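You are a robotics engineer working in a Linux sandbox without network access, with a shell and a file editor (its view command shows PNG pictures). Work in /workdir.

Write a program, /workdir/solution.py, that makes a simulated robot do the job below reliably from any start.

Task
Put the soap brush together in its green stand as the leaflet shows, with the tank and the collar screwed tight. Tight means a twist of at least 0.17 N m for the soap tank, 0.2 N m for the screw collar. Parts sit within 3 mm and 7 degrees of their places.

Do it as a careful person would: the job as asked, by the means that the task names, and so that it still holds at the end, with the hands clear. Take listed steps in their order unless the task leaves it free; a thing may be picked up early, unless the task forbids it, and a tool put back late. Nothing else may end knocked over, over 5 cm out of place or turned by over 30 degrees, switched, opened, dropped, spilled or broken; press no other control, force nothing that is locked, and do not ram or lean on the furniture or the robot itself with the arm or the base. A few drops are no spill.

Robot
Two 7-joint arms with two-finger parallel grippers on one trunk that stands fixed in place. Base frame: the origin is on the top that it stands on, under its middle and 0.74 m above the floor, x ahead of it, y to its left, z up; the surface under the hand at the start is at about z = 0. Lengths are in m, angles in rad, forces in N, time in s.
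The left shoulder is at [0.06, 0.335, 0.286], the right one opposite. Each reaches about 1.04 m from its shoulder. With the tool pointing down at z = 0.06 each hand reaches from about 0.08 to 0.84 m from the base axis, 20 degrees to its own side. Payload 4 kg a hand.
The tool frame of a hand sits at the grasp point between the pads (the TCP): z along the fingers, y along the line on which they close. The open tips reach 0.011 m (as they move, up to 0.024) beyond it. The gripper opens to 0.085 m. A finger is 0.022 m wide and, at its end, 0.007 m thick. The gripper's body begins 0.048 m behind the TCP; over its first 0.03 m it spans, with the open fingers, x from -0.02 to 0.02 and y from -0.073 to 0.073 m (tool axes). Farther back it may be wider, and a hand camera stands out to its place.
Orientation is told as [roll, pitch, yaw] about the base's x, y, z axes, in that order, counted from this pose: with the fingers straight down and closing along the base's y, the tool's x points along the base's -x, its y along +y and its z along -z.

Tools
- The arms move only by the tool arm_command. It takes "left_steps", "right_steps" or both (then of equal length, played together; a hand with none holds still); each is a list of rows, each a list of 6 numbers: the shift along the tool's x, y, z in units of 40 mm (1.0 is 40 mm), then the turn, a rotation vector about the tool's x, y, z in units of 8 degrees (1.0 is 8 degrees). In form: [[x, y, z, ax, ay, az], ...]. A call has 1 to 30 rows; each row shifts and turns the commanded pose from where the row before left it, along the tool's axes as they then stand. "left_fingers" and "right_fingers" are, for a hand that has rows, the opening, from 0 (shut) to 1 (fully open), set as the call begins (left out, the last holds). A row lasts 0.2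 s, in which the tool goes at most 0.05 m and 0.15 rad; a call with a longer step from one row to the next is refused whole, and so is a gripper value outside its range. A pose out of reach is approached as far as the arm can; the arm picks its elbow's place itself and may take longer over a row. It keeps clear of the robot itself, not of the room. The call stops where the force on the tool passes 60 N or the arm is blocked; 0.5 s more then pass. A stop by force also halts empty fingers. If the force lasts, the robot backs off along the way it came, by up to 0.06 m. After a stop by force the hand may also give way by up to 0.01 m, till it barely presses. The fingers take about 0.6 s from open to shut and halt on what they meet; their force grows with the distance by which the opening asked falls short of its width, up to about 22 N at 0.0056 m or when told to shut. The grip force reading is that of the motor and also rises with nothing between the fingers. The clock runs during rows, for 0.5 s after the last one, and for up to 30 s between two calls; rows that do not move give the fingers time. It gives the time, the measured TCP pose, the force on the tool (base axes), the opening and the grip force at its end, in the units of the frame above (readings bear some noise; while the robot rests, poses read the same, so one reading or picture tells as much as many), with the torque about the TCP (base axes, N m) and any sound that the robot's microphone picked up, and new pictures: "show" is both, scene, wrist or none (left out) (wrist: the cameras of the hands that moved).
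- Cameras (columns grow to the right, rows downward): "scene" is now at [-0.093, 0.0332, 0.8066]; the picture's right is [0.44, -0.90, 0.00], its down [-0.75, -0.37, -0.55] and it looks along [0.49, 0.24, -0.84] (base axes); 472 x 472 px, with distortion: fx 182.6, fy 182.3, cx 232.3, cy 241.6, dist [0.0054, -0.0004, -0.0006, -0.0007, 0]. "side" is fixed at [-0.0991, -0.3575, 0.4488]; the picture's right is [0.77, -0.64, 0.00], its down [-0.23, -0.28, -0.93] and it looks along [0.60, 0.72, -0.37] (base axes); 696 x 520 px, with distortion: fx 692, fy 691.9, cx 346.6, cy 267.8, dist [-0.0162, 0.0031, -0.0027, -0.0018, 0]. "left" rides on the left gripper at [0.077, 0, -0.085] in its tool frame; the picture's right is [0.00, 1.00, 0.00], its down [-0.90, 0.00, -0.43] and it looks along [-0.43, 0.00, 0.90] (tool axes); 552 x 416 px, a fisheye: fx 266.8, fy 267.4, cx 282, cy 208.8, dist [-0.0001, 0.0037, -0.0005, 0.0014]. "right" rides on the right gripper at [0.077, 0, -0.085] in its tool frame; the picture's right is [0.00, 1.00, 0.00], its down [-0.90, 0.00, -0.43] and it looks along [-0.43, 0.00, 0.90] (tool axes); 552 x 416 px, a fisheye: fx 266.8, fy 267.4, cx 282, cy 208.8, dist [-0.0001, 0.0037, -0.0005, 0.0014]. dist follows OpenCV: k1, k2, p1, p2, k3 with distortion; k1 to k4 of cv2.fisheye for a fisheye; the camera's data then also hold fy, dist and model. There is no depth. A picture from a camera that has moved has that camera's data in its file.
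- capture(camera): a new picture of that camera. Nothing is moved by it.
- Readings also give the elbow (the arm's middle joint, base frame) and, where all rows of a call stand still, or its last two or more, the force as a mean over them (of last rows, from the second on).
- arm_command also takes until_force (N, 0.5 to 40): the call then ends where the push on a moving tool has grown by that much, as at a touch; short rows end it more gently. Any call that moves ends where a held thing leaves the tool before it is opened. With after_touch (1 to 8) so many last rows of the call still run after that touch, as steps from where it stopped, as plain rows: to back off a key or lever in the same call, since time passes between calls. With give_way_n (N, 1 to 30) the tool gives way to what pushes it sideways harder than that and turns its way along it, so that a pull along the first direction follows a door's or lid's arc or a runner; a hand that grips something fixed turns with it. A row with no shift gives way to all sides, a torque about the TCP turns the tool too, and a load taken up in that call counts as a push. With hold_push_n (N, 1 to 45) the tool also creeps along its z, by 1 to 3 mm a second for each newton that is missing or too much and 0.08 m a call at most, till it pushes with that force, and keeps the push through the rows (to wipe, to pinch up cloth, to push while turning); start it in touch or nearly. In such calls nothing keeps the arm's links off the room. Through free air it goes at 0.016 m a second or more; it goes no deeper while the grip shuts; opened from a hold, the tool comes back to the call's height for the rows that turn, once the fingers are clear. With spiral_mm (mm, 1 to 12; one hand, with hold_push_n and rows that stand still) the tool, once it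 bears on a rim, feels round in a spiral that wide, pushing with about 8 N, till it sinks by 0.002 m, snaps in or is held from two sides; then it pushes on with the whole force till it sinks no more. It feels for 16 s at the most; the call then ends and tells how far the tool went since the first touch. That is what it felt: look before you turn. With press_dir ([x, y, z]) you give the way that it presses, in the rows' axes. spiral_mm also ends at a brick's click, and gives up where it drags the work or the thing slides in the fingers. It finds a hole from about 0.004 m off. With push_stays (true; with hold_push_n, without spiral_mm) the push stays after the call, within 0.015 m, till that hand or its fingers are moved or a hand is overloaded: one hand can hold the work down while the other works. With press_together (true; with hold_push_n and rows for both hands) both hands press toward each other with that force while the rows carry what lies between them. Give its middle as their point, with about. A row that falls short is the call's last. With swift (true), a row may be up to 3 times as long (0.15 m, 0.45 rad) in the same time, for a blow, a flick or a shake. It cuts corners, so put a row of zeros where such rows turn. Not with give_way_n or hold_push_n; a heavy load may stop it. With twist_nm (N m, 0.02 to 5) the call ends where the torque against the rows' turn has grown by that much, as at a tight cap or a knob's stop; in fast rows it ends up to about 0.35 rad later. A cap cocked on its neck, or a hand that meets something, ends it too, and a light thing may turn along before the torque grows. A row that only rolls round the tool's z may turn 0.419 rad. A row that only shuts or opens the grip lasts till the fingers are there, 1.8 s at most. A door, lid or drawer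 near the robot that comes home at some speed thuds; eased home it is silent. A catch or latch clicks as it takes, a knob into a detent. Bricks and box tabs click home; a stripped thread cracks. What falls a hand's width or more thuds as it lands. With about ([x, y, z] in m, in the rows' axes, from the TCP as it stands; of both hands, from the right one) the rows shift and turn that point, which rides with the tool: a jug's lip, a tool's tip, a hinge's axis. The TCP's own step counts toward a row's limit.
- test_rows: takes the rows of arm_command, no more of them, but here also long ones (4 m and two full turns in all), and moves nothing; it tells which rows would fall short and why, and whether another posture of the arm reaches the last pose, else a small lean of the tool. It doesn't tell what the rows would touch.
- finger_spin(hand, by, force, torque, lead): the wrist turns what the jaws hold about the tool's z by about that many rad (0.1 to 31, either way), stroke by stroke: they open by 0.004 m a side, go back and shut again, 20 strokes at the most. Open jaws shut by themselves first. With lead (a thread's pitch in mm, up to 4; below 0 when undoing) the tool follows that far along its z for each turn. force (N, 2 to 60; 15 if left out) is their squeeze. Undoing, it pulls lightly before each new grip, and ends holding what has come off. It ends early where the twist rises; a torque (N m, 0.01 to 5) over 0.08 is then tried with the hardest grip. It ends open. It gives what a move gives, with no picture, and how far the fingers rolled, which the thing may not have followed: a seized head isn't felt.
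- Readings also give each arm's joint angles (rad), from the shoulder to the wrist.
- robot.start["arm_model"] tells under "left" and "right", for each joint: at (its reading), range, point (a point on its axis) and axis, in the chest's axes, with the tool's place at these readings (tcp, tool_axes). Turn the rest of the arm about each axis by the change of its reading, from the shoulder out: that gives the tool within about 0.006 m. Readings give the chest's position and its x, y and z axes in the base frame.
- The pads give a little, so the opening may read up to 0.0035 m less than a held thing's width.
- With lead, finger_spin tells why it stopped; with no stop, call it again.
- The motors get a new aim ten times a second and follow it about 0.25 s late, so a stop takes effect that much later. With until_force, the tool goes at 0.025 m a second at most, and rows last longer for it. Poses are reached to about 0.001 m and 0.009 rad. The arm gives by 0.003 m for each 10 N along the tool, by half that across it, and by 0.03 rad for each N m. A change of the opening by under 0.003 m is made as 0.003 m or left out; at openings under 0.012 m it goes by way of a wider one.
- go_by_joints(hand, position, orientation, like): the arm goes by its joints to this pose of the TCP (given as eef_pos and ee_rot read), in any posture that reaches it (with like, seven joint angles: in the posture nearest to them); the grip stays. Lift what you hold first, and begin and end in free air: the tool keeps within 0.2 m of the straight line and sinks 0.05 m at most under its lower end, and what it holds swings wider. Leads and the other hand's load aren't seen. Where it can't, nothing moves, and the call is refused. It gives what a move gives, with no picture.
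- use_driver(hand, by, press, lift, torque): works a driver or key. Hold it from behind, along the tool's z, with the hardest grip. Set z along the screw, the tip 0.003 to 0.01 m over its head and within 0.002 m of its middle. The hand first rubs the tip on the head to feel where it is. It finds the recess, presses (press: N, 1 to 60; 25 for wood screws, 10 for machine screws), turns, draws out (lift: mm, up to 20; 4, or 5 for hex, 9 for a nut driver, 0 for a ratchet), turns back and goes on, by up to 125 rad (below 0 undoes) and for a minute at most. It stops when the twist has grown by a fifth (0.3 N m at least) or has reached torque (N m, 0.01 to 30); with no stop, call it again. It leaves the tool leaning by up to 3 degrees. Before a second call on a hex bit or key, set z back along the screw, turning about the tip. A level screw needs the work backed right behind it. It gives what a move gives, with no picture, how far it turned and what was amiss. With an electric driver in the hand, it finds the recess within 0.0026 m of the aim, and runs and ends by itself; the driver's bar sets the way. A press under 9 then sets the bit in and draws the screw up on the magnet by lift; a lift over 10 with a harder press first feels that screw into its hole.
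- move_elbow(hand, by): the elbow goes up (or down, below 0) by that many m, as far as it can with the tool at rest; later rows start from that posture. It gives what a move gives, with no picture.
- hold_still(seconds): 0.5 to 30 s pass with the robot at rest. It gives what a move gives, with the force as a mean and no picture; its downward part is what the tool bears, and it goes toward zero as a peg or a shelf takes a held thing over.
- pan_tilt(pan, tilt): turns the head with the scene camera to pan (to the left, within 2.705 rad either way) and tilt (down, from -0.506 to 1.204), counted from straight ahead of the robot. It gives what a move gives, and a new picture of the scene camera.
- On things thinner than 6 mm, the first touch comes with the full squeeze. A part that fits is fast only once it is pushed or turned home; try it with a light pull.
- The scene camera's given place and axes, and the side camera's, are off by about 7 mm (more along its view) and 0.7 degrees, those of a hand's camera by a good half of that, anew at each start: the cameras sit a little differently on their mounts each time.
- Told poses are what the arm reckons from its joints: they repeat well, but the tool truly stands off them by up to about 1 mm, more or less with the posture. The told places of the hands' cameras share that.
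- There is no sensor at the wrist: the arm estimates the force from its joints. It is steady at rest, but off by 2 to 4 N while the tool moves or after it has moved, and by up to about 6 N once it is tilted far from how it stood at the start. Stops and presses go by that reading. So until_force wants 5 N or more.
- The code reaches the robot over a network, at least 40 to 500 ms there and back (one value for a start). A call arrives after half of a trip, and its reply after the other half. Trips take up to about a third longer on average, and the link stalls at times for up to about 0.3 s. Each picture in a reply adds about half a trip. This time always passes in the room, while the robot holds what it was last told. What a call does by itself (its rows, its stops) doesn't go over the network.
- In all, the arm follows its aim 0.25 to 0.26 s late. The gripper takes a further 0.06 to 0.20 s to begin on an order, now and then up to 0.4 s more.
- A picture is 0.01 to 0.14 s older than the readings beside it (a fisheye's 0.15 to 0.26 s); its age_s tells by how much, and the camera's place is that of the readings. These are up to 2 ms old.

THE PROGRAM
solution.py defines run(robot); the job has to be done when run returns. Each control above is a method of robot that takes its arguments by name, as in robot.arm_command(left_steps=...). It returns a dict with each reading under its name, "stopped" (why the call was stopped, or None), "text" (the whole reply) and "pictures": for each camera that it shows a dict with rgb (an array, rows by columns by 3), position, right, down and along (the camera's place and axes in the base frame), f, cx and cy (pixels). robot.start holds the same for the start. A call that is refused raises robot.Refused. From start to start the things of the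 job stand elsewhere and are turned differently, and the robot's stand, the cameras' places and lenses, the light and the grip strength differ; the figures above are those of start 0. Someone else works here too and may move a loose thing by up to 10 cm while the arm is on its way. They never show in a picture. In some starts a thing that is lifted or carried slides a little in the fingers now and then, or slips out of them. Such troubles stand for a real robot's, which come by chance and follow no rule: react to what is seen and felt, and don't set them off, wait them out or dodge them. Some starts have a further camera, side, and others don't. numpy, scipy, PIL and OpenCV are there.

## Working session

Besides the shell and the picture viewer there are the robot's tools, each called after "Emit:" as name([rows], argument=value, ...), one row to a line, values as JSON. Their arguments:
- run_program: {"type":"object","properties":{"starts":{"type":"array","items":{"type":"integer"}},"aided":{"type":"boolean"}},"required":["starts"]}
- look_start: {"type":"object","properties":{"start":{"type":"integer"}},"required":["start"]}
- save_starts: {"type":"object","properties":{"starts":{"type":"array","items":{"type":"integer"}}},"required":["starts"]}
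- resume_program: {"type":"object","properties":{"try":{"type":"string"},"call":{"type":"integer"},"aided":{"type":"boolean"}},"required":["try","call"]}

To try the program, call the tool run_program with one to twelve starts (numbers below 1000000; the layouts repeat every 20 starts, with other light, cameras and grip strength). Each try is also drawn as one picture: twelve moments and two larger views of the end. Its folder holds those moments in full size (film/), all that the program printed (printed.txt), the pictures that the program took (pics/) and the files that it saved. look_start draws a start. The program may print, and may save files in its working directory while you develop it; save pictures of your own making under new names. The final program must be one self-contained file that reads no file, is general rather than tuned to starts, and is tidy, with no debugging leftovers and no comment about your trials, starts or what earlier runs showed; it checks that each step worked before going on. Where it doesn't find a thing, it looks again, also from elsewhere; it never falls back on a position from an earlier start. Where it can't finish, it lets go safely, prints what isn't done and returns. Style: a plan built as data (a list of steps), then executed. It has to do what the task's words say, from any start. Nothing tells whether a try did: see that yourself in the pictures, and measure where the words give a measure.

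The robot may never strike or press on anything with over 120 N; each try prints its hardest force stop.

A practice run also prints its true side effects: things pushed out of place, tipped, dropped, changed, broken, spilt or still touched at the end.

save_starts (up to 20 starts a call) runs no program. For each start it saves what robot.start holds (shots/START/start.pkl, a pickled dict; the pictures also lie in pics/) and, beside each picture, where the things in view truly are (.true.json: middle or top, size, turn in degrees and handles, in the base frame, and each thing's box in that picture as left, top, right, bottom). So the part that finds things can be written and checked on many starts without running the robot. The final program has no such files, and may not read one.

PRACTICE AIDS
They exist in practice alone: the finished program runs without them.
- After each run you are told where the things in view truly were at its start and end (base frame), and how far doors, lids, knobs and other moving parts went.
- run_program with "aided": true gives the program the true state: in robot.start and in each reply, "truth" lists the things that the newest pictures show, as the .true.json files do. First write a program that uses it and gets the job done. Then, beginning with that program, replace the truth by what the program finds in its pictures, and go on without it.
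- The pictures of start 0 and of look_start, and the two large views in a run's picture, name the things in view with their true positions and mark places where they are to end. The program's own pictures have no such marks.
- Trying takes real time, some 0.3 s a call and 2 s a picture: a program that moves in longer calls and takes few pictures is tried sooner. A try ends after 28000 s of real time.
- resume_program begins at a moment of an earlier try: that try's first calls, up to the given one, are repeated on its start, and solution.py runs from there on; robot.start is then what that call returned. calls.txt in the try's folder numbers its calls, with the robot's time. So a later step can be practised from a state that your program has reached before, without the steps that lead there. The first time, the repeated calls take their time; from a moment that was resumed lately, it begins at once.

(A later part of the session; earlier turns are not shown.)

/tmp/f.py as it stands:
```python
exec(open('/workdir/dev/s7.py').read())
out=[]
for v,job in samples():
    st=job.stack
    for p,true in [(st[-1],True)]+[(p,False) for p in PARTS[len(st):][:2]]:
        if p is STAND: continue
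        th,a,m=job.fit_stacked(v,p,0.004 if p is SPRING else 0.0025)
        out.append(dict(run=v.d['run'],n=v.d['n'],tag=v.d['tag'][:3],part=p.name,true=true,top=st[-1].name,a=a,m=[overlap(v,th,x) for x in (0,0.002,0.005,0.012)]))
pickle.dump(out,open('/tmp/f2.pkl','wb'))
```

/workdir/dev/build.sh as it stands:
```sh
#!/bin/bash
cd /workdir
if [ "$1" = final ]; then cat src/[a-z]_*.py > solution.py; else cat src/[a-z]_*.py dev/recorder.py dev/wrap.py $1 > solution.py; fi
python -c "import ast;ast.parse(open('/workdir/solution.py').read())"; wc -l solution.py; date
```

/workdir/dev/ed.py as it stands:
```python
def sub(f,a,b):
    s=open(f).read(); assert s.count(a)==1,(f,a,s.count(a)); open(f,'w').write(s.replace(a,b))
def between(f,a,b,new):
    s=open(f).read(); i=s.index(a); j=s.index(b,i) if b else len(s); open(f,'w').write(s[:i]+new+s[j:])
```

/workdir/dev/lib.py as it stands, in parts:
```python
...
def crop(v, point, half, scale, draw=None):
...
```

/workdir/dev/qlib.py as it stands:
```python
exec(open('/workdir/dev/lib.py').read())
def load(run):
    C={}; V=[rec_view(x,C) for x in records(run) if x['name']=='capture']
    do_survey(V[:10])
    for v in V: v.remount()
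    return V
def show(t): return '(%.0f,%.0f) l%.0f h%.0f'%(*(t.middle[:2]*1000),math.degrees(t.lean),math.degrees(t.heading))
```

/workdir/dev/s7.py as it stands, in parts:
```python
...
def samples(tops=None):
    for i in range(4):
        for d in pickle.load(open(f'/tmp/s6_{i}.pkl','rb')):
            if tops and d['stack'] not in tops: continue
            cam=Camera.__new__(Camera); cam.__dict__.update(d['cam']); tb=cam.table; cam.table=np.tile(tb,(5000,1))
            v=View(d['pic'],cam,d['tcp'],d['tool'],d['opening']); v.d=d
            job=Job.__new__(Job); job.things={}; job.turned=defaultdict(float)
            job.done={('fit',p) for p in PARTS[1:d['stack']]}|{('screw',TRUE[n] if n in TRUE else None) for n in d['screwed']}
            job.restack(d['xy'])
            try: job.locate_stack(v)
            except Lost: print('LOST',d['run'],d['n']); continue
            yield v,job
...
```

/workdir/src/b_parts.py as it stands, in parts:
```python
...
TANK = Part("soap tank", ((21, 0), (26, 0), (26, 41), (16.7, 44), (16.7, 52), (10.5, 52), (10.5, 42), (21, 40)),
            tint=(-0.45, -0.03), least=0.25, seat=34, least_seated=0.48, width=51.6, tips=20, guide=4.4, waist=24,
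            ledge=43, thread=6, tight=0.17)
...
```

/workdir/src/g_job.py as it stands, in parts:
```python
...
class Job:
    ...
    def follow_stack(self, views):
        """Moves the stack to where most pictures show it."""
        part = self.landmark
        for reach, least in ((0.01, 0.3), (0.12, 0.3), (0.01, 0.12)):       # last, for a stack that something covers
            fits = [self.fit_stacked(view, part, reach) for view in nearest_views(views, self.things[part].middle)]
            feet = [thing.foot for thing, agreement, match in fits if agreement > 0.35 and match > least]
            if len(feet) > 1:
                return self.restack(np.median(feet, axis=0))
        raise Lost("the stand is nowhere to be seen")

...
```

Emit:
run_program(starts=[136,143,148,149,150,151], aided=true)

```text
start 136: the program ran to its end; ended at 681 s after 350 calls; force stops 0; side effects: none; picture: runs/042_start136/film.png
truly, at the start (base frame, m): brush stand middle [0.428, 0.189, 0.011], turned -76.0 degrees; bristle head middle [0.276, 0.151, 0.019], turned -173.0 degrees; soap valve middle [0.338, 0.299, 0.013], turned -56.0 degrees; pump spring middle [0.311, 0.094, 0.013], turned -35.0 degrees; pump piston middle [0.391, 0.057, 0.014], turned -125.0 degrees; pump button middle [0.29, 0.031, 0.01], turned 69.0 degrees; soap tank middle [0.217, -0.028, 0.026], turned 97.0 degrees; screw collar middle [0.476, 0.032, 0.007], turned -117.0 degrees; pesto dip middle [0.534, 0.475, 0.024], turned -90.0 degrees; caddy divider middle [0.328, -0.193, 0.081], turned 0.0 degrees; olive slice middle [0.411, 0.51, 0.021], turned -90.0 degrees; garlic dip middle [0.494, 0.545, 0.024], turned -90.0 degrees; serving board middle [0.429, 0.51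, 0.005], turned -90.0 degrees; plate hoop middle [0.328, -0.223, 0.052], turned -90.0 degrees; salami slice middle [0.329, 0.51, 0.021], turned -90.0 degrees; leaflet middle [0.632, 0.12, 0.133], turned -90.0 degrees
truly, at the end (base frame, m): brush stand middle [0.428, 0.189, 0.011], turned -76.0 degrees; bristle head middle [0.428, 0.19, 0.025], turned -142.0 degrees; soap valve middle [0.428, 0.19, 0.047], turned -72.0 degrees; pump spring middle [0.429, 0.19, 0.063], turned -2.0 degrees; pump piston middle [0.428, 0.19, 0.08], turned -108.0 degrees; pump button middle [0.428, 0.19, 0.096], turned 68.0 degrees; soap tank middle [0.428, 0.19, 0.06], turned 141.0 degrees; screw collar middle [0.428, 0.19, 0.086], turned 158.0 degrees; plate hoop middle [0.328, -0.373, 0.052], turned -90.0 degrees; plate hoop middle [0.328, -0.343, 0.052], turned -90.0 degrees; plate hoop middle [0.328, -0.313, 0.052], turned -90.0 degrees; plate hoop middle [0.328, -0.283, 0.052], turned -90.0 degrees; salami slice middle [0.329, 0.51, 0.021], turned -90.0 degrees; drainer base middle [0.373, -0.575, 0.016], turned -90.0 degrees; olive slice middle [0.411, 0.51, 0.021], turned -90.0 degrees; long rail middle [0.226, -0.41, 0.005], turned -90.0 degrees
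208 Setback: the soap tank is not where it stood.
350 The brush is put together and screwed tight.
350 t=681 wall=986

start 143: the program ran to its end; ended at 712 s after 356 calls; force stops 0; side effects: none; picture: runs/042_start143/film.png
truly, at the start (base frame, m): brush stand middle [0.364, 0.137, 0.011], turned 129.0 degrees; bristle head middle [0.482, 0.302, 0.019], turned 69.0 degrees; soap valve middle [0.367, 0.303, 0.013], turned -83.0 degrees; pump spring middle [0.269, 0.08, 0.013], turned -114.0 degrees; pump piston middle [0.243, 0.189, 0.014], turned -60.0 degrees; pump button middle [0.443, -0.129, 0.01], turned -62.0 degrees; soap tank middle [0.271, 0.006, 0.026], turned 73.0 degrees; screw collar middle [0.492, 0.195, 0.007], turned 78.0 degrees; caddy divider middle [0.328, -0.193, 0.081], turned 0.0 degrees; pesto dip middle [0.534, 0.475, 0.024], turned -90.0 degrees; olive slice middle [0.411, 0.51, 0.021], turned -90.0 degrees; garlic dip middle [0.494, 0.545, 0.024], turned -90.0 degrees; serving board middle [0.429, 0.51, 0.005], turned -90.0 degrees; salami slice middle [0.329, 0.51, 0.021], turned -90.0 degrees; plate hoop middle [0.328, -0.223, 0.052], turned -90.0 degrees; leaflet middle [0.637, 0.11, 0.133], turned -90.0 degrees
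truly, at the end (base frame, m): brush stand middle [0.365, 0.137, 0.011], turned 129.0 degrees; bristle head middle [0.366, 0.138, 0.025], turned 37.0 degrees; soap valve middle [0.366, 0.138, 0.047], turned -111.0 degrees; pump spring middle [0.365, 0.138, 0.063], turned -97.0 degrees; pump piston middle [0.366, 0.138, 0.08], turned -74.0 degrees; pump button middle [0.366, 0.137, 0.096], turned 39.0 degrees; soap tank middle [0.366, 0.138, 0.06], turned 74.0 degrees; screw collar middle [0.366, 0.138, 0.086], turned 48.0 degrees; plate hoop middle [0.328, -0.373, 0.052], turned -90.0 degrees; plate hoop middle [0.328, -0.343, 0.052], turned -90.0 degrees; plate hoop middle [0.328, -0.313, 0.052], turned -90.0 degrees; plate hoop middle [0.328, -0.283, 0.052], turned -90.0 degrees; salami slice middle [0.329, 0.51, 0.021], turned -90.0 degrees; drainer base middle [0.373, -0.575, 0.016], turned -90.0 degrees; olive slice middle [0.411, 0.51, 0.021], turned -90.0 degrees; long rail middle [0.226, -0.41, 0.005], turned -90.0 degrees
192 Setback: the soap tank is not where it stood.
356 The brush is put together and screwed tight.
356 t=712 wall=889

start 148: the program ran to its end; ended at 789 s after 401 calls; force stops 0; side effects: none; picture: runs/042_start148/film.png
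truly, at the start (base frame, m): brush stand middle [0.163, 0.209, 0.011], turned -77.0 degrees; bristle head middle [0.371, 0.43, 0.019], turned -171.0 degrees; soap valve middle [0.364, 0.199, 0.013], turned 85.0 degrees; pump spring middle [0.467, 0.287, 0.013], turned 158.0 degrees; pump piston middle [0.433, 0.375, 0.014], turned 70.0 degrees; pump button middle [0.19, 0.106, 0.01], turned -101.0 degrees; soap tank middle [0.326, 0.063, 0.026], turned 82.0 degrees; screw collar middle [0.443, 0.142, 0.007], turned 162.0 degrees; caddy divider middle [0.328, -0.093, 0.081], turned 0.0 degrees; plate hoop middle [0.328, -0.123, 0.052], turned -90.0 degrees; plate hoop middle [0.328, -0.153, 0.052], turned -90.0 degrees; plate hoop middle [0.328, -0.183, 0.052], turned -90.0 degrees; salami slice middle [0.329, 0.61, 0.021], turned -90.0 degrees; olive slice middle [0.411, 0.61, 0.021], turned -90.0 degrees; plate hoop middle [0.328, -0.213, 0.052], turned -90.0 degrees; serving board middle [0.429, 0.61, 0.005], turned -90.0 degrees
truly, at the end (base frame, m): brush stand middle [0.163, 0.209, 0.011], turned -77.0 degrees; bristle head middle [0.162, 0.208, 0.025], turned -160.0 degrees; soap valve middle [0.162, 0.208, 0.047], turned 98.0 degrees; pump spring middle [0.162, 0.208, 0.063], turned 169.0 degrees; pump piston middle [0.162, 0.208, 0.08], turned 81.0 degrees; pump button middle [0.162, 0.208, 0.096], turned 153.0 degrees; soap tank middle [0.162, 0.208, 0.06], turned 109.0 degrees; screw collar middle [0.162, 0.208, 0.086], turned 162.0 degrees; salami slice middle [0.329, 0.61, 0.021], turned -90.0 degrees; olive slice middle [0.411, 0.61, 0.021], turned -90.0 degrees; drainer base middle [0.373, -0.475, 0.016], turned -90.0 degrees; plate hoop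 middle [0.328, -0.273, 0.052], turned -90.0 degrees; serving board middle [0.429, 0.61, 0.005], turned -90.0 degrees; garlic dip middle [0.494, 0.645, 0.024], turned -90.0 degrees; plate hoop middle [0.328, -0.243, 0.052], turned -90.0 degrees; pesto dip middle [0.534, 0.575, 0.024], turned -90.0 degrees
228 Setback: the soap tank is not where it stood.
401 The brush is put together and screwed tight.
401 t=789 wall=1042

start 149: the program ran to its end; ended at 870 s after 466 calls; force stops 0; side effects: none; picture: runs/042_start149/film.png
truly, at the start (base frame, m): brush stand middle [0.414, 0.328, 0.011], turned -69.0 degrees; bristle head middle [0.395, 0.111, 0.019], turned -11.0 degrees; soap valve middle [0.404, 0.04, 0.013], turned -152.0 degrees; pump spring middle [0.146, 0.204, 0.013], turned 0.0 degrees; pump piston middle [0.203, 0.141, 0.014], turned -123.0 degrees; pump button middle [0.405, 0.192, 0.01], turned -43.0 degrees; soap tank middle [0.276, -0.021, 0.026], turned -45.0 degrees; screw collar middle [0.315, 0.117, 0.007], turned 80.0 degrees; caddy divider middle [0.328, -0.143, 0.081], turned 0.0 degrees; olive slice middle [0.411, 0.56, 0.021], turned -90.0 degrees; plate hoop middle [0.328, -0.173, 0.052], turned -90.0 degrees; serving board middle [0.429, 0.56, 0.005], turned -90.0 degrees; pesto dip middle [0.534, 0.525, 0.024], turned -90.0 degrees; salami slice middle [0.329, 0.56, 0.021], turned -90.0 degrees; garlic dip middle [0.494, 0.595, 0.024], turned -90.0 degrees; plate hoop middle [0.328, -0.203, 0.052], turned -90.0 degrees
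truly, at the end (base frame, m): brush stand middle [0.414, 0.328, 0.011], turned -69.0 degrees; bristle head middle [0.413, 0.329, 0.025], turned 18.0 degrees; soap valve middle [0.413, 0.329, 0.047], turned -107.0 degrees; pump spring middle [0.413, 0.33, 0.063], turned -30.0 degrees; pump piston middle [0.413, 0.329, 0.08], turned -86.0 degrees; pump button middle [0.413, 0.329, 0.096], turned -31.0 degrees; soap tank middle [0.413, 0.329, 0.06], turned 150.0 degrees; screw collar middle [0.413, 0.329, 0.086], turned 95.0 degrees; plate hoop middle [0.328, -0.323, 0.052], turned -90.0 degrees; salami slice middle [0.329, 0.56, 0.021], turned -90.0 degrees; plate hoop middle [0.328, -0.293, 0.052], turned -90.0 degrees; drainer base middle [0.373, -0.525, 0.016], turned -90.0 degrees; olive slice middle [0.411, 0.56, 0.021], turned -90.0 degrees; plate hoop middle [0.328, -0.263, 0.052], turned -90.0 degrees; serving board middle [0.429, 0.56, 0.005], turned -90.0 degrees; garlic dip middle [0.494, 0.595, 0.024], turned -90.0 degrees
89 Setback: the fingers did not close on the pump piston.
164 Setback: the stand is nowhere to be seen.
231 Setback: the soap tank is not seen in its place.
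466 The brush is put together and screwed tight.
466 t=870 wall=1058

start 150: the program ran to its end; ended at 863 s after 416 calls; force stops 0; side effects: none; picture: runs/042_start150/film.png
truly, at the start (base frame, m): brush stand middle [0.13, 0.03, 0.011], turned -154.0 degrees; bristle head middle [0.416, 0.122, 0.019], turned -32.0 degrees; soap valve middle [0.456, 0.221, 0.013], turned 148.0 degrees; pump spring middle [0.476, 0.071, 0.013], turned -177.0 degrees; pump piston middle [0.355, -0.059, 0.014], turned 76.0 degrees; pump button middle [0.428, -0.017, 0.01], turned -179.0 degrees; soap tank middle [0.273, -0.045, 0.026], turned 156.0 degrees; screw collar middle [0.247, 0.115, 0.007], turned -80.0 degrees; leaflet middle [0.637, 0.11, 0.133], turned -90.0 degrees; caddy divider middle [0.328, -0.193, 0.081], turned 0.0 degrees; short rail middle [0.51, -0.285, 0.005], turned -90.0 degrees; plate hoop middle [0.328, -0.223, 0.052], turned -90.0 degrees; short rail middle [0.458, -0.285, 0.005], turned -90.0 degrees; plate hoop middle [0.328, -0.253, 0.052], turned -90.0 degrees; plate hoop middle [0.328, -0.283, 0.052], turned -90.0 degrees; plate hoop middle [0.328, -0.313, 0.052], turned -90.0 degrees
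truly, at the end (base frame, m): brush stand middle [0.13, 0.03, 0.011], turned -154.0 degrees; bristle head middle [0.131, 0.03, 0.025], turned -89.0 degrees; soap valve middle [0.132, 0.03, 0.047], turned 72.0 degrees; pump spring middle [0.132, 0.03, 0.063], turned 137.0 degrees; pump piston middle [0.132, 0.03, 0.08], turned 45.0 degrees; pump button middle [0.131, 0.03, 0.096], turned 51.0 degrees; soap tank middle [0.131, 0.03, 0.06], turned 141.0 degrees; screw collar middle [0.131, 0.03, 0.086], turned -123.0 degrees; plate hoop middle [0.328, -0.373, 0.052], turned -90.0 degrees; plate hoop middle [0.328, -0.343, 0.052], turned -90.0 degrees; plate hoop middle [0.328, -0.313, 0.052], turned -90.0 degrees; plate hoop middle [0.328, -0.283, 0.052], turned -90.0 degrees; salami slice middle [0.329, 0.51, 0.021], turned -90.0 degrees; drainer base middle [0.373, -0.575, 0.016], turned -90.0 degrees; olive slice middle [0.411, 0.51, 0.021], turned -90.0 degrees; plate hoop middle [0.328, -0.253, 0.052], turned -90.0 degrees
38 Setback: the bristle head is not where it stood.
251 Setback: the soap tank is not where it stood.
416 The brush is put together and screwed tight.
416 t=863 wall=1061

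start 151: the program ran to its end; ended at 979 s after 472 calls; force stops 0; side effects: none; picture: runs/042_start151/film.png
truly, at the start (base frame, m): brush stand middle [0.186, 0.262, 0.011], turned -2.0 degrees; bristle head middle [0.352, 0.142, 0.019], turned 164.0 degrees; soap valve middle [0.324, 0.269, 0.013], turned -87.0 degrees; pump spring middle [0.505, 0.047, 0.013], turned 150.0 degrees; pump piston middle [0.394, 0.067, 0.014], turned -107.0 degrees; pump button middle [0.273, -0.024, 0.01], turned -122.0 degrees; soap tank middle [0.18, 0.042, 0.026], turned 142.0 degrees; screw collar middle [0.463, 0.238, 0.007], turned -36.0 degrees; garlic dip middle [0.494, 0.545, 0.024], turned -90.0 degrees; caddy divider middle [0.328, -0.193, 0.081], turned 0.0 degrees; olive slice middle [0.411, 0.51, 0.021], turned -90.0 degrees; serving board middle [0.429, 0.51, 0.005], turned -90.0 degrees; salami slice middle [0.329, 0.51, 0.021], turned -90.0 degrees; pesto dip middle [0.534, 0.475, 0.024], turned -90.0 degrees; leaflet middle [0.637, 0.11, 0.133], turned -90.0 degrees; plate hoop middle [0.328, -0.223, 0.052], turned -90.0 degrees
truly, at the end (base frame, m): brush stand middle [0.187, 0.262, 0.011], turned -2.0 degrees; bristle head middle [0.187, 0.263, 0.025], turned -167.0 degrees; soap valve middle [0.187, 0.264, 0.047], turned -73.0 degrees; pump spring middle [0.186, 0.263, 0.063], turned -176.0 degrees; pump piston middle [0.187, 0.264, 0.08], turned -78.0 degrees; pump button middle [0.187, 0.263, 0.096], turned -163.0 degrees; soap tank middle [0.187, 0.263, 0.06], turned 141.0 degrees; screw collar middle [0.187, 0.263, 0.086], turned -30.0 degrees; plate hoop middle [0.328, -0.373, 0.052], turned -90.0 degrees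; plate hoop middle [0.328, -0.343, 0.052], turned -90.0 degrees; plate hoop middle [0.328, -0.313, 0.052], turned -90.0 degrees; plate hoop middle [0.328, -0.283, 0.052], turned -90.0 degrees; salami slice middle [0.329, 0.51, 0.021], turned -90.0 degrees; drainer base middle [0.373, -0.575, 0.016], turned -90.0 degrees; olive slice middle [0.411, 0.51, 0.021], turned -90.0 degrees; plate hoop middle [0.328, -0.253, 0.052], turned -90.0 degrees
216 Setback: the pump button is not where it stood.
283 Setback: the soap tank is not where it stood.
472 The brush is put together and screwed tight.
472 t=979 wall=1305
```

```bash
cd /workdir && L=runs/042_start149/log.txt; grep -n "PRINT\|MEDDLE" $L; sed -n '/^84 t/,/^92 t/p' $L | cut -c1-200; echo ...; sed -n '/MEDDLE/,/^176 t/p' $L | cut -c1-200; echo ...; sed -n '/^221 t/,/^233 t/p' $L | cut -c1-200;  sed -n '/^233 t/,/^290 t/p' $L | grep "#\|==" | cut -c1-200
```

```text
128:PRINT Setback: the fingers did not close on the pump piston.
226:MEDDLE shift soap tank [-0.093 -0.017  0.   ]
242:PRINT Setback: the stand is nowhere to be seen.
341:PRINT Setback: the soap tank is not seen in its place.
721:PRINT The brush is put together and screwed tight.
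722:PRINT t=870 wall=1058
...
MEDDLE shift soap tank [-0.093 -0.017  0.   ]
== insert soap tank
159 t283 arm l 22  356.2 331.9 164.2 r 0.005 -0.004 0.527 F 0.4 -0.4 -2.0 Tz 0.14 w 0.0515 24.4 q3 0.326   tank(355,331,149,15,0)
160 PIC left insert soap tank wall 295 
  # misfit 1.0
  # fit_stacked bristle head [-86.3  -8.7   0. ] 0.02 0.00
161 t285 arm l 6  322.0 311.6 280.3 r -0.002 0.002 0.522 F 0.0 -0.7 -1.0 Tz -0.07 w 0.0515 24.2 q3 0.255   tank(321,311,265,14,0)
162 PIC left insert soap tank wall 299 tank(321,311,265,15,0)
163 t288 arm l 15  322.0 311.7 279.7 r 0.002 -0.002 2.616 F -1.4 -1.4 -1.3 Tz 0.09 w 0.0515 23.9 q3 0.126   tank(323,311,265,135,0)
164 PIC left insert soap tank wall 304 
  # fit_stacked bristle head [-82.  -21.9   0. ] 0.04 0.00
  # fit_stacked bristle head [-86.8 -10.    0. ] 0.02 0.00
  # fit_stacked bristle head [ 1.4 -0.9  0. ] 0.61 0.77
  # fit_stacked bristle head [-17.5  -5.4   0. ] 0.32 0.44
  # fit_stacked bristle head [-82.  -21.9   0. ] 0.04 0.00
  # fit_stacked bristle head [-86.8 -10.    0. ] 0.02 0.00
PRINT Setback: the stand is nowhere to be seen.
== let_go 
165 t290 arm l 4  321.9 311.7 279.8 r 0.002 -0.002 2.615 F -1.3 -1.4 -1.1 Tz 0.09 w 0.0515 23.8 q3 0.126   tank(323,311,265,134,0)
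== set_down 
166 t296 arm l 20  290.7 10.2 100.3 r 0.002 0.002 1.831 F 0.9 0.8 -2.0 Tz 0.08 w 0.0515 23.4 q3 -0.187   tank(291,9,85,90,0)
167 t298 arm l 1 force=8 291.0 10.2 60.4 r 0.004 0.002 1.833 F 1.1 0.8 -0.5 Tz 0.13 w 0.0515 24.2 q3 -0.162   tank(291,9,45,90,0)
168 t301 arm l 10 force=6 290.5 10.0 41.4 r 0.002 0.002 1.833 F 0.2 0.2 -0.7 Tz 0.09 w 0.0515 23.4 q3 -0.15 STOP in row 10 (left hand): force  tank(291,9,26,90,0)
== release 
169 t302 arm l 2 fingers=0.794 290.6 9.9 41.3 r 0.002 0.002 1.833 F 0.5 0.0 -1.2 Tz 0.08 w 0.0676 0.0 q3 -0.15   
170 t304 arm l 3  290.6 10.2 122.1 r 0.0 -0.002 1.833 F -0.3 -0.8 -0.3 Tz 0.08 w 0.0676 0.2 q3 -0.204   
== seek soap tank
171 t305 go_ l 0  289.9 10.5 106.6 r 0.002 -0.004 2.094 F 0.9 -1.0 0.1 Tz 0.11 w 0.0676 0.0 q3 -0.021   
172 PIC left seek soap tank wall 327 
173 t313 go_ l 0  289.4 10.3 107.4 r -0.004 0.0 0.004 F 0.6 -0.5 -1.3 Tz -0.09 w 0.0676 0.0 q3 0.017   
174 PIC left seek soap tank wall 332 
  # judge_fallen soap tank [-0.2  0.5  0. ] l0 h0 0.58
  # search_near [-0.2  0.5  0. ] l0 h0
175 t317 go_ l 0  451.7 187.7 177.9 r 0.0 0.007 1.52 F -0.7 0.1 -1.1 Tz 0.02 w 0.0676 0.1 q3 0.0   
176 t321 go_ l 0  469.4 435.6 256.5 r 0.002 0.005 3.028 F 0.1 0.1 -1.7 Tz -0.05 w 0.0676 0.1 q3 0.005   
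...
== find 
== review_stack 
  # fit_stacked bristle head [ 3.4 -4.1  0. ] 0.47 0.67
  # fit_stacked bristle head [12.7  8.   0. ] 0.49 0.43
  # fit_stacked bristle head [1.5 6.1 0. ] 0.42 0.69
  # fit_stacked bristle head [ 4.2 -6.   0. ] 0.56 0.47
  # fit_stacked bristle head [ 2.8 -1.2  0. ] 0.43 0.51
  # fit_stacked pump piston [ 0.1  0.1 -0.1] 0.45 0.99
  # sight stand[ 3.8 -1.2  0. ] head[ 2.8 -1.2  0. ] valve[ 3.8 -1.2 -0.8] spring[ 2.8 -2.2  0. ] piston[ 2.8 -2.2 -0.1] button[-0.2  0.1  0.2] collar[ 0.  -0.4  0. ]
== seek soap tank
  # judge_fallen soap tank [-230.3  233.7  -40. ] l0 h0 0.00
  # judge_fallen soap tank [-50.9 315.3 -40. ] l90 h178 0.03
  # judge_fallen soap tank [-119.4  148.6  -40. ] l90 h-117 0.05
  # judge_fallen soap tank [-122.4  155.5  -40. ] l90 h-93 0.06
  # search_near None
  # judge_fallen soap tank [-142.6  173.9  -40. ] l180 h3 0.03
  # judge_fallen soap tank [-229.2  285.5  -40. ] l0 h0 0.00
  # judge_fallen soap tank [-144.   210.5  -40. ] l90 h-177 0.06
  # judge_fallen soap tank [-229.7  317.4  -40. ] l0 h0 0.00
  # search_near None
  # judge_fallen soap tank [-125.8  145.8  -40. ] l90 h-82 0.06
  # judge_fallen soap tank [-131.3  210.1  -40. ] l90 h15 0.06
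  # search_near None
  # fit_stacked soap tank [-0.6  0.3  0. ] 0.51 0.99
== screw soap tank
  # choose_hold ('right', 0.044, 0.87, [1.21, 0.88, 0.0, 1.87, -0.43, -0.82, 0.17])
  # fit_stacked soap tank [-1.6 -1.4  0. ] 0.77 0.80
  # check_loose None
  # fit_stacked soap tank [-0.1 -0.1  0. ] 0.73 0.68
== tighten soap tank
  # twist 0.27 [0, 0, 0, 0, 0, 0]
  # twist 0.35 [0, 0, 0, 0, 0, 63]
  # twist 0.32 [0, 0, 0, 0, 0, 63]
  # twist 0.33 [0, 0, 0, 0, 0, 126]
  # twist 0.29 [0, 0, 0, 0, 0, 126]
  # twist 0.37 [0, 0, 0, 0, 0, 189]
  # twist 0.32 [0, 0, 0, 0, 0, 189]
  # twist 0.26 [0, 0, 0, 0, 0, 253]
  # twist 0.22 [0, 0, 0, 0, 0, 253]
  # twist 0.32 [0, 0, 0, 0, 0, 316]
  # twist 0.28 [0, 0, 0, 0, 0, 316]
  # twist 0.39 [0, 0, 0, 0, 0, 379]
  # twist 0.36 [0, 0, 0, 0, 0, 379]
  # twist 0.35 [0, 0, 0, 0, 0, 442]
  # twist 0.32 [0, 0, 0, 0, 0, 442]
  # twist 0.16 [0, 0, 0, 0, 0, 505]
  # twist 0.13 [0, 0, 0, 0, 0, 505]
  # twist 0.15 [0, 0, 0, 0, 0, 568]
  # twist 0.12 [0, 0, 0, 0, 0, 568]
  # twist 0.17 [0, 0, 0, 0, 0, 631]
  # twist 0.14 [0, 0, 0, 0, 0, 631]
  # twist 0.31 [0, 0, 0, 0, 0, 669]
  # twist 0.31 [0, 0, 0, 0, 0, 673]
  # twist 0.30 [0, 0, 0, 0, 0, 678]
  # twist 0.31 [0, 0, 0, 0, 0, 682]
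  # twist 0.32 [0, 0, 0, 0, 0, 687]
  # twist 0.32 [0, 0, 0, 0, 0, 691]
  # twist 0.29 [0, 0, 0, 0, 0, 691]
  # twist 0.39 [0, 0, 0, 0, 0, 695]
  # twist 0.42 [0, 0, 0, 0, 0, 700]
  # twist 0.48 [0, 0, 0, 0, 0, 704]
  # twist 0.49 [0, 0, 0, 0, 0, 708]
  # twist 0.54 [0, 0, 0, 0, 0, 712]
  # twist 0.58 [0, 0, 0, 0, 0, 716]
  # twist 0.60 [0, 0, 0, 0, 0, 716]
  # twist 0.53 [0, 0, 0, 0, 0, 716]
  # twist 0.60 [0, 0, 0, 0, 0, 720]
  # twist 0.59 [0, 0, 0, 0, 0, 720]
  # twist 0.63 [0, 0, 0, 0, 0, 720]
  # fit_stacked soap tank [-2.  -2.4  0. ] 0.78 0.80
  # choose_grasp ('left', 0.016, 0.0, 0.79, 1.05)
== pick pump button
  # check_loose [-0.2  0.7  0.2]
  # check_loose [-0.6  0.5  0.2]
== insert pump button
  # misfit 1.0
  # fit_stacked soap tank [-0.2  0.   0. ] 0.74 0.68
== release 
  # fit_stacked soap tank [-0.6 -0.2  0. ] 0.71 0.46
  # fit_stacked pump button [-0.8 -0.7  0.2] 0.72 0.93
  # fit_stacked soap tank [-0.8 -0.2  0. ] 0.85 0.46
  # choose_grasp ('left', 0.017, 0.0, 0.26, 0.79)
== pick screw collar
  # check_loose [ 0.3 -0.2  0. ]
  # check_loose [-0.  -0.3  0. ]
== insert screw collar
  # misfit 1.0
  # fit_stacked soap tank [-0.2  1.7  0. ] 0.91 0.45
== release 
  # fit_stacked screw collar [0.8 0.3 0. ] 0.83 0.90
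  # fit_stacked screw collar [0.8 0.3 0. ] 0.83 0.61
== screw screw collar
  # choose_hold ('right', 0.047, 1.05, [1.1, 0.84, 0.0, 1.9, -0.06, -0.8, 0.03])
  # fit_stacked screw collar [-1.  -0.8  0. ] 0.91 0.68
  # check_loose None
  # fit_stacked screw collar [-0.2 -0.5  0. ] 0.91 0.54
== tighten screw collar
  # twist -0.07 [0, 0, 0, 0, 0, 720, 0, 0]
  # twist -0.04 [0, 0, 0, 0, 0, 720, 0, 63]
  # twist -0.06 [0, 0, 0, 0, 0, 720, 0, 63]
  # twist -0.07 [0, 0, 0, 0, 0, 720, 0, 126]
  # twist -0.08 [0, 0, 0, 0, 0, 720, 0, 126]
  # twist -0.05 [0, 0, 0, 0, 0, 720, 0, 189]
  # twist -0.09 [0, 0, 0, 0, 0, 720, 0, 189]
  # twist -0.01 [0, 0, 0, 0, 0, 720, 0, 252]
  # twist -0.03 [0, 0, 0, 0, 0, 720, 0, 252]
  # twist -0.00 [0, 0, 0, 0, 0, 720, 0, 316]
  # twist -0.03 [0, 0, 0, 0, 0, 720, 0, 316]
  # twist -0.00 [0, 0, 0, 0, 0, 720, 0, 379]
  # twist -0.03 [0, 0, 0, 0, 0, 720, 0, 379]
  # twist 0.02 [0, 0, 0, 0, 0, 720, 0, 442]
  # twist -0.01 [0, 0, 0, 0, 0, 720, 0, 442]
  # twist -0.00 [0, 0, 0, 0, 0, 720, 0, 505]
  # twist -0.01 [0, 0, 0, 0, 0, 720, 0, 505]
  # twist 0.02 [0, 0, 0, 0, 0, 720, 0, 568]
  # twist 0.00 [0, 0, 0, 0, 0, 720, 0, 568]
  # twist 0.02 [0, 0, 0, 0, 0, 720, 0, 631]
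  # twist -0.01 [0, 0, 0, 0, 0, 720, 0, 631]
  # twist 0.04 [0, 0, 0, 0, 0, 720, 0, 668]
  # twist 0.05 [0, 0, 0, 0, 0, 720, 0, 673]
  # twist 0.03 [0, 0, 0, 0, 0, 720, 0, 677]
  # twist 0.04 [0, 0, 0, 0, 0, 720, 0, 682]
  # twist 0.04 [0, 0, 0, 0, 0, 720, 0, 687]
  # twist 0.04 [0, 0, 0, 0, 0, 720, 0, 692]
  # twist -0.00 [0, 0, 0, 0, 0, 720, 0, 692]
  # twist 0.03 [0, 0, 0, 0, 0, 720, 0, 696]
  # twist 0.04 [0, 0, 0, 0, 0, 720, 0, 701]
  # twist 0.04 [0, 0, 0, 0, 0, 720, 0, 705]
  # twist 0.04 [0, 0, 0, 0, 0, 720, 0, 709]
  # twist 0.02 [0, 0, 0, 0, 0, 720, 0, 714]
  # twist 0.07 [0, 0, 0, 0, 0, 720, 0, 718]
  # twist 0.14 [0, 0, 0, 0, 0, 720, 0, 722]
  # twist 0.26 [0, 0, 0, 0, 0, 720, 0, 726]
  # twist 0.24 [0, 0, 0, 0, 0, 720, 0, 730]
  # twist 0.16 [0, 0, 0, 0, 0, 720, 0, 734]
  # twist 0.33 [0, 0, 0, 0, 0, 720, 0, 739]
  # twist 0.41 [0, 0, 0, 0, 0, 720, 0, 742]
  # twist 0.33 [0, 0, 0, 0, 0, 720, 0, 742]
  # twist 0.56 [0, 0, 0, 0, 0, 720, 0, 746]
  # twist 0.45 [0, 0, 0, 0, 0, 720, 0, 746]
  # twist 0.40 [0, 0, 0, 0, 0, 720, 0, 746]
  # fit_stacked screw collar [-1.7 -0.9 -1. ] 0.90 0.63
== let_go 
```

```bash
cd /workdir && L=runs/042_start149/log.txt; sed -n '112,128p;322,341p' $L | cut -c1-220; cat > /tmp/v.py <<'E'
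exec(open('/workdir/dev/qlib.py').read())
V=load('042_start149')
ims=[]
for v in V:
    if v.tag.startswith(('release','review')) and 225<v.n<275 or v.n in(83,85,86,87,88):
        im=crop(v,[0.413,0.329,0.06] if v.n>100 else [0.203,0.141,0.01],90,3)
        ims.append(im); print(v.n, v.tag)
while len(ims)%3: ims.append(ims[0]*0)
cv2.imwrite('/tmp/a.png',np.vstack([np.hstack(ims[i:i+3]) for i in range(0,len(ims),3)]))
E
python /tmp/v.py
```

```text
  # fit_stacked pump spring [ 0.5 -1.4  0. ] 0.67 0.78
  # fit_stacked bristle head [ 1.4 -0.6  0. ] 0.75 0.74
  # choose_grasp ('right', 0.014, 0.2, 0.79, 0.52)
== pick pump piston
80 t130 arm r 2 fingers=0.531 408.5 326.2 154.2 r -0.002 0.202 -2.88 F 1.0 0.0 -0.4 Tz -0.08 w 0.045 0.1 q3 0.11   
81 t132 go_ r 0  355.7 299.0 145.3 r 0.007 0.208 -2.738 F 0.1 -0.3 -1.7 Tz 0.01 w 0.045 0.0 q3 0.087   
82 t134 go_ r 0  282.2 235.8 130.2 r 0.007 0.21 -2.557 F 0.9 0.2 -0.8 Tz -0.03 w 0.045 0.0 q3 0.044   
83 t136 go_ r 0  199.3 137.0 114.0 r -0.002 0.201 -2.358 F 0.4 0.6 -1.1 Tz -0.12 w 0.045 0.1 q3 -0.009   
84 PIC right pick pump piston wall 152 
  # check_loose [ 0.  -0.9 -0.2]
85 t137 arm r 3 fingers=0.531 199.7 136.5 65.8 r 0.0 0.199 -2.358 F -0.7 -0.2 -1.0 Tz 0.01 w 0.045 0.0 q3 0.016   
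86 PIC right pick pump piston wall 154 
  # check_loose [ 0.3 -0.5 -0.2]
87 t140 arm r 2 force=8 fingers=0.389 200.1 137.4 28.2 r 0.0 0.199 -2.358 F 0.1 -0.2 0.0 Tz 0.1 w 0.0329 0.0 q3 0.037   piston(244,182,14,-115,0)
88 t141 arm r 2 fingers=0 200.1 137.2 28.1 r 0.0 0.199 -2.358 F 0.0 -0.4 -0.1 Tz 0.09 w 0.0 19.4 q3 0.038   
89 t142 arm r 4 fingers=0 200.1 137.2 28.1 r 0.0 0.199 -2.358 F 0.0 -0.4 -0.1 Tz 0.1 w 0.0 19.3 q3 0.038   
PRINT Setback: the fingers did not close on the pump piston.
  # check_loose [-0.4 -0.2  0. ]
220 t409 arm l 3 fingers=0.913 290.1 9.0 84.6 r 0.0 -0.003 1.829 F 0.0 -0.1 -0.2 Tz 0.18 w 0.0784 0.0 q3 -0.016   
221 PIC left pick soap tank wall 410 
  # check_loose [-0.2  0.5  0. ]
222 t412 arm l 3 force=8 fingers=0.772 290.6 9.2 40.9 r 0.0 -0.003 1.829 F -0.4 -0.4 -0.2 Tz 0.1 w 0.0663 0.1 q3 -0.014   
223 t414 arm l 2 fingers=0 290.6 9.6 40.4 r 0.0 -0.003 1.829 F -0.3 -0.2 -0.2 Tz 0.1 w 0.0515 23.3 q3 -0.016   
224 t415 arm l 2  290.6 9.3 116.5 r -0.002 -0.002 1.829 F -0.3 0.6 -1.0 Tz -0.06 w 0.0515 23.4 q3 -0.03   tank(291,9,102,90,0)
== insert soap tank
225 t420 arm l 21  379.1 337.2 164.6 r 0.002 -0.002 2.88 F 0.3 -0.3 -1.0 Tz 0.05 w 0.0515 24.1 q3 0.319   tank(380,337,150,150,0)
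226 PIC left insert soap tank wall 420 tank(380,337,151,150,0)
  # misfit 1.0
  # fit_stacked bristle head [-0.2  0.1  0. ] 0.68 0.58
227 t421 arm l 1  413.5 328.4 146.9 r 0.002 0.0 2.879 F 0.0 0.3 -1.2 Tz 0.16 w 0.0515 23.4 q3 0.349   tank(414,328,133,150,0)
228 t427 arm l 28 force=6 413.8 328.4 80.3 r 0.003 -0.002 2.88 F -0.1 0.7 3.2 Tz 0.13 w 0.0515 23.6 q3 0.279   head(415,328,25,18,0) valve(414,328,46,-107,0) spring(415,329,63,-30,0) piston(415,329,80,-85,0) tank(415,328
== release 
229 t429 arm l 2 fingers=0.794 413.7 328.4 80.3 r 0.002 -0.002 2.88 F 0.3 0.5 -1.0 Tz 0.14 w 0.0676 0.0 q3 0.279   valve(414,328,47,-107,0)
230 t430 arm l 4  413.8 327.9 208.1 r 0.002 0.001 2.88 F 1.3 0.3 -1.8 Tz -0.01 w 0.0676 0.0 q3 0.349   
231 PIC left release  wall 430 
  # fit_stacked soap tank [-0.6  0.1  0. ] 0.46 0.99
PRINT Setback: the soap tank is not seen in its place.
86 pick pump piston
231 release 
266 review_stack 
268 review_stack 
```

View /tmp/a.png

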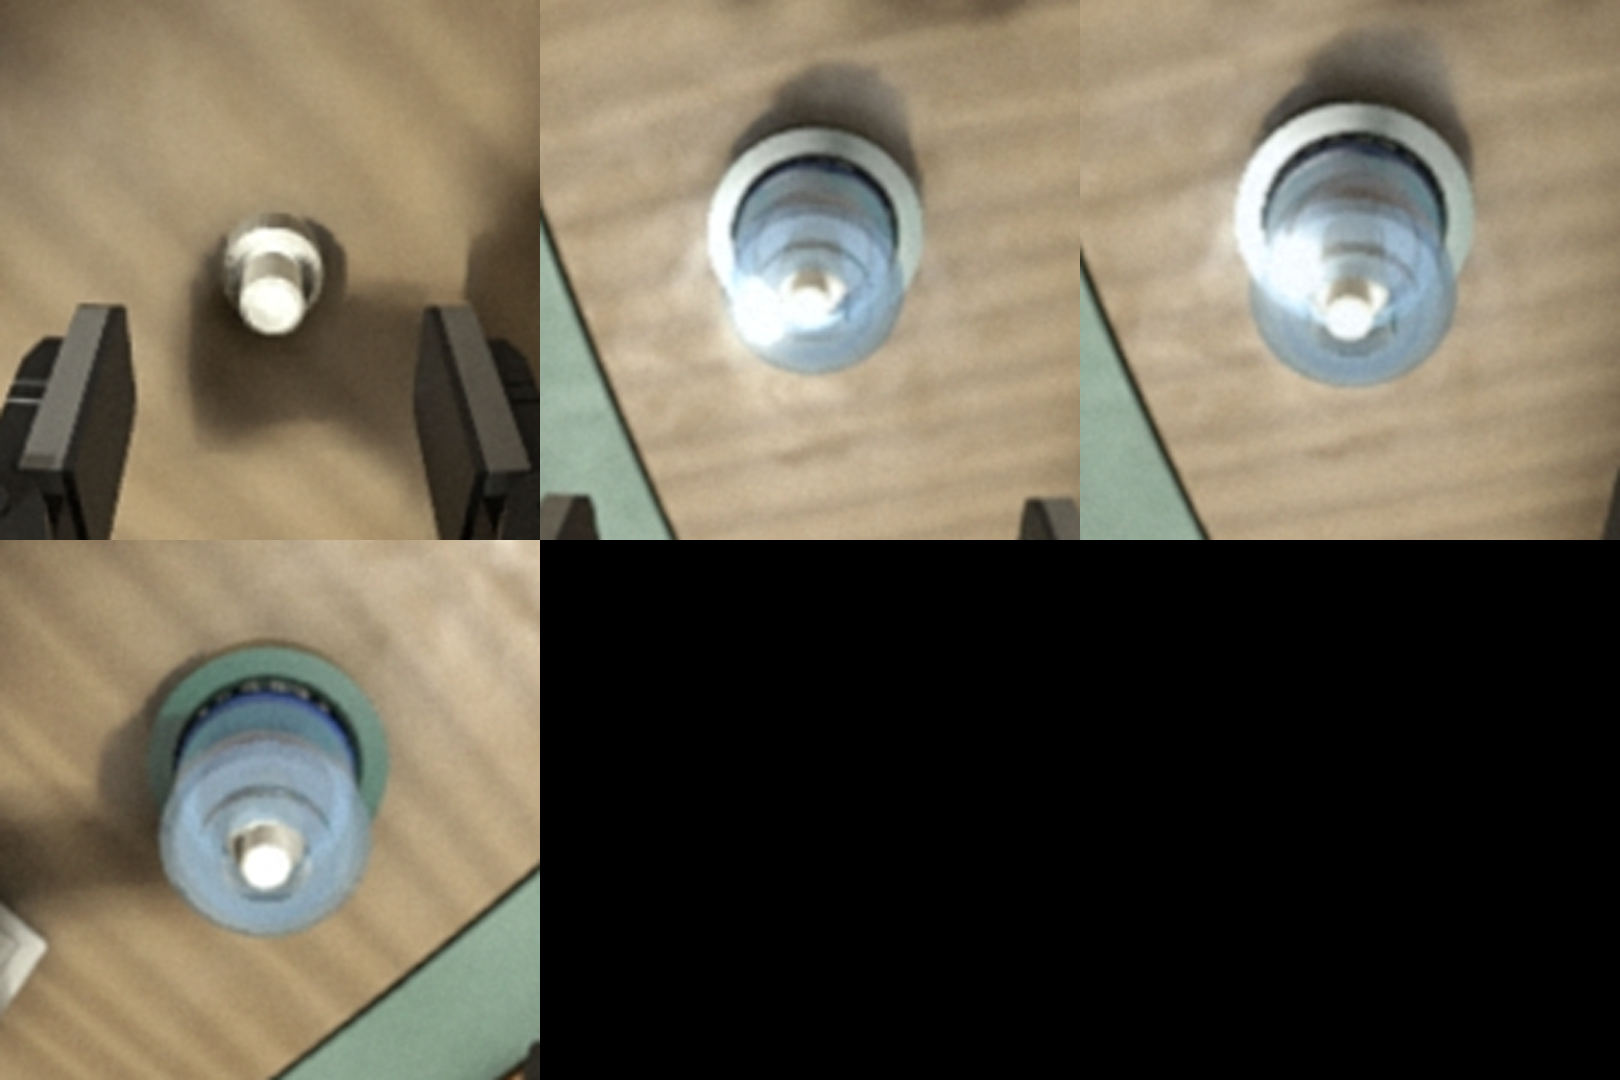

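```bash
cd /workdir && python dev/s6.py /tmp/s6_4.pkl runs/042_start* && sed -i 's/for i in range(4):/for i in range(len(glob.glob("\/tmp\/s6_*.pkl"))):/' dev/s7.py && python /tmp/f.py && cat > /tmp/g2.py <<'E'
import pickle,numpy as np
D=[d for d in pickle.load(open('/tmp/f2.pkl','rb')) if d['run'] not in ('039_start116','039_start117','039_start122')]
N=['stand','bristle head','soap valve','pump spring','pump piston','soap tank','pump button','screw collar']
for name in N[1:]:
    T=[d for d in D if d['part']==name and d['true']]; F=[d for d in D if d['part']==name and not d['true'] and N.index(d['top'])==N.index(name)-1]
    print(name,len(T),len(F))
    for k,f in dict(i=lambda d:d['m'][0],ai=lambda d:d['a']*d['m'][0],aii=lambda d:d['a']*d['m'][0]**2,aiii=lambda d:d['a']*d['m'][0]**3).items():
        print('  ',k,'T',np.round(sorted(map(f,T))[:5],2),'F',np.round(sorted(map(f,F))[::-1][:5],2))
E
python /tmp/g2.py
```

```text
bristle head 97 36
   i T [0.77 0.88 0.89 0.9  0.91] F [0.47 0.47 0.46 0.46 0.45]
   ai T [0.51 0.52 0.54 0.54 0.55] F [0.28 0.27 0.27 0.25 0.24]
   aii T [0.39 0.49 0.5  0.52 0.52] F [0.13 0.13 0.13 0.11 0.11]
   aiii T [0.3  0.45 0.47 0.48 0.49] F [0.06 0.06 0.06 0.05 0.05]
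soap valve 86 97
   i T [0.61 0.62 0.63 0.64 0.64] F [0.02 0.   0.   0.   0.  ]
   ai T [0.39 0.4  0.41 0.41 0.42] F [0.01 0.   0.   0.   0.  ]
   aii T [0.25 0.25 0.26 0.27 0.27] F [0. 0. 0. 0. 0.]
   aiii T [0.15 0.16 0.17 0.17 0.17] F [0. 0. 0. 0. 0.]
pump spring 87 86
   i T [0.5  0.52 0.53 0.56 0.57] F [0.31 0.18 0.15 0.13 0.09]
   ai T [0.24 0.33 0.33 0.34 0.35] F [0.1  0.06 0.05 0.03 0.03]
   aii T [0.12 0.17 0.19 0.2  0.2 ] F [0.03 0.01 0.01 0.   0.  ]
   aiii T [0.06 0.09 0.1  0.11 0.11] F [0.01 0.   0.   0.   0.  ]
pump piston 103 87
   i T [0.58 0.6  0.64 0.68 0.68] F [0.87 0.85 0.84 0.83 0.78]
   ai T [0.42 0.42 0.43 0.44 0.44] F [0.31 0.3  0.29 0.28 0.28]
   aii T [0.24 0.26 0.28 0.3  0.3 ] F [0.23 0.21 0.2  0.18 0.17]
   aiii T [0.14 0.15 0.18 0.21 0.21] F [0.19 0.18 0.16 0.14 0.12]
soap tank 99 103
   i T [0.92 0.94 0.94 0.94 0.94] F [0.85 0.83 0.82 0.8  0.79]
   ai T [0.46 0.5  0.51 0.58 0.59] F [0.45 0.41 0.38 0.36 0.3 ]
   aii T [0.45 0.49 0.5  0.57 0.58] F [0.36 0.34 0.32 0.3  0.23]
   aiii T [0.45 0.49 0.5  0.56 0.57] F [0.29 0.27 0.27 0.25 0.18]
pump button 81 99
   i T [0.82 0.84 0.86 0.86 0.86] F [0. 0. 0. 0. 0.]
   ai T [0.56 0.58 0.59 0.6  0.6 ] F [0. 0. 0. 0. 0.]
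   aii T [0.48 0.5  0.51 0.51 0.52] F [0. 0. 0. 0. 0.]
   aiii T [0.41 0.41 0.42 0.45 0.45] F [0. 0. 0. 0. 0.]
screw collar 71 81
   i T [0.81 0.83 0.84 0.84 0.84] F [0.57 0.56 0.56 0.55 0.55]
   ai T [0.68 0.69 0.7  0.71 0.71] F [0.37 0.37 0.36 0.35 0.35]
   aii T [0.55 0.58 0.6  0.6  0.61] F [0.21 0.2  0.2  0.19 0.19]
   aiii T [0.44 0.48 0.5  0.51 0.52] F [0.12 0.11 0.11 0.1  0.1 ]
```

```bash
cd /workdir && python - <<'E'
exec(open('dev/ed.py').read())
sub('src/b_parts.py',"least_seated=0.48","least_seated=0.4")
sub('src/g_job.py',"            if len(feet) > 1:\n","            if feet and 2 * len(feet) >= len(fits):\n")
sub('src/g_job.py','Moves the stack to where most pictures show it.','Moves the stack to where at least half of the nearest pictures show it.')
E
dev/build.sh; awk 'length>120{print FILENAME": "FNR": "length}' src/*.py; python -m pyflakes solution.py 2>&1 | head
```

```text
1798 solution.py
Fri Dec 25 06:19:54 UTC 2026
src/d_edges.py: 115: 121
src/e_motion.py: 34: 123
src/e_motion.py: 247: 123
src/f_plans.py: 11: 122
src/f_plans.py: 176: 121
src/f_plans.py: 186: 121
python3.13: No module named pyflakes
```

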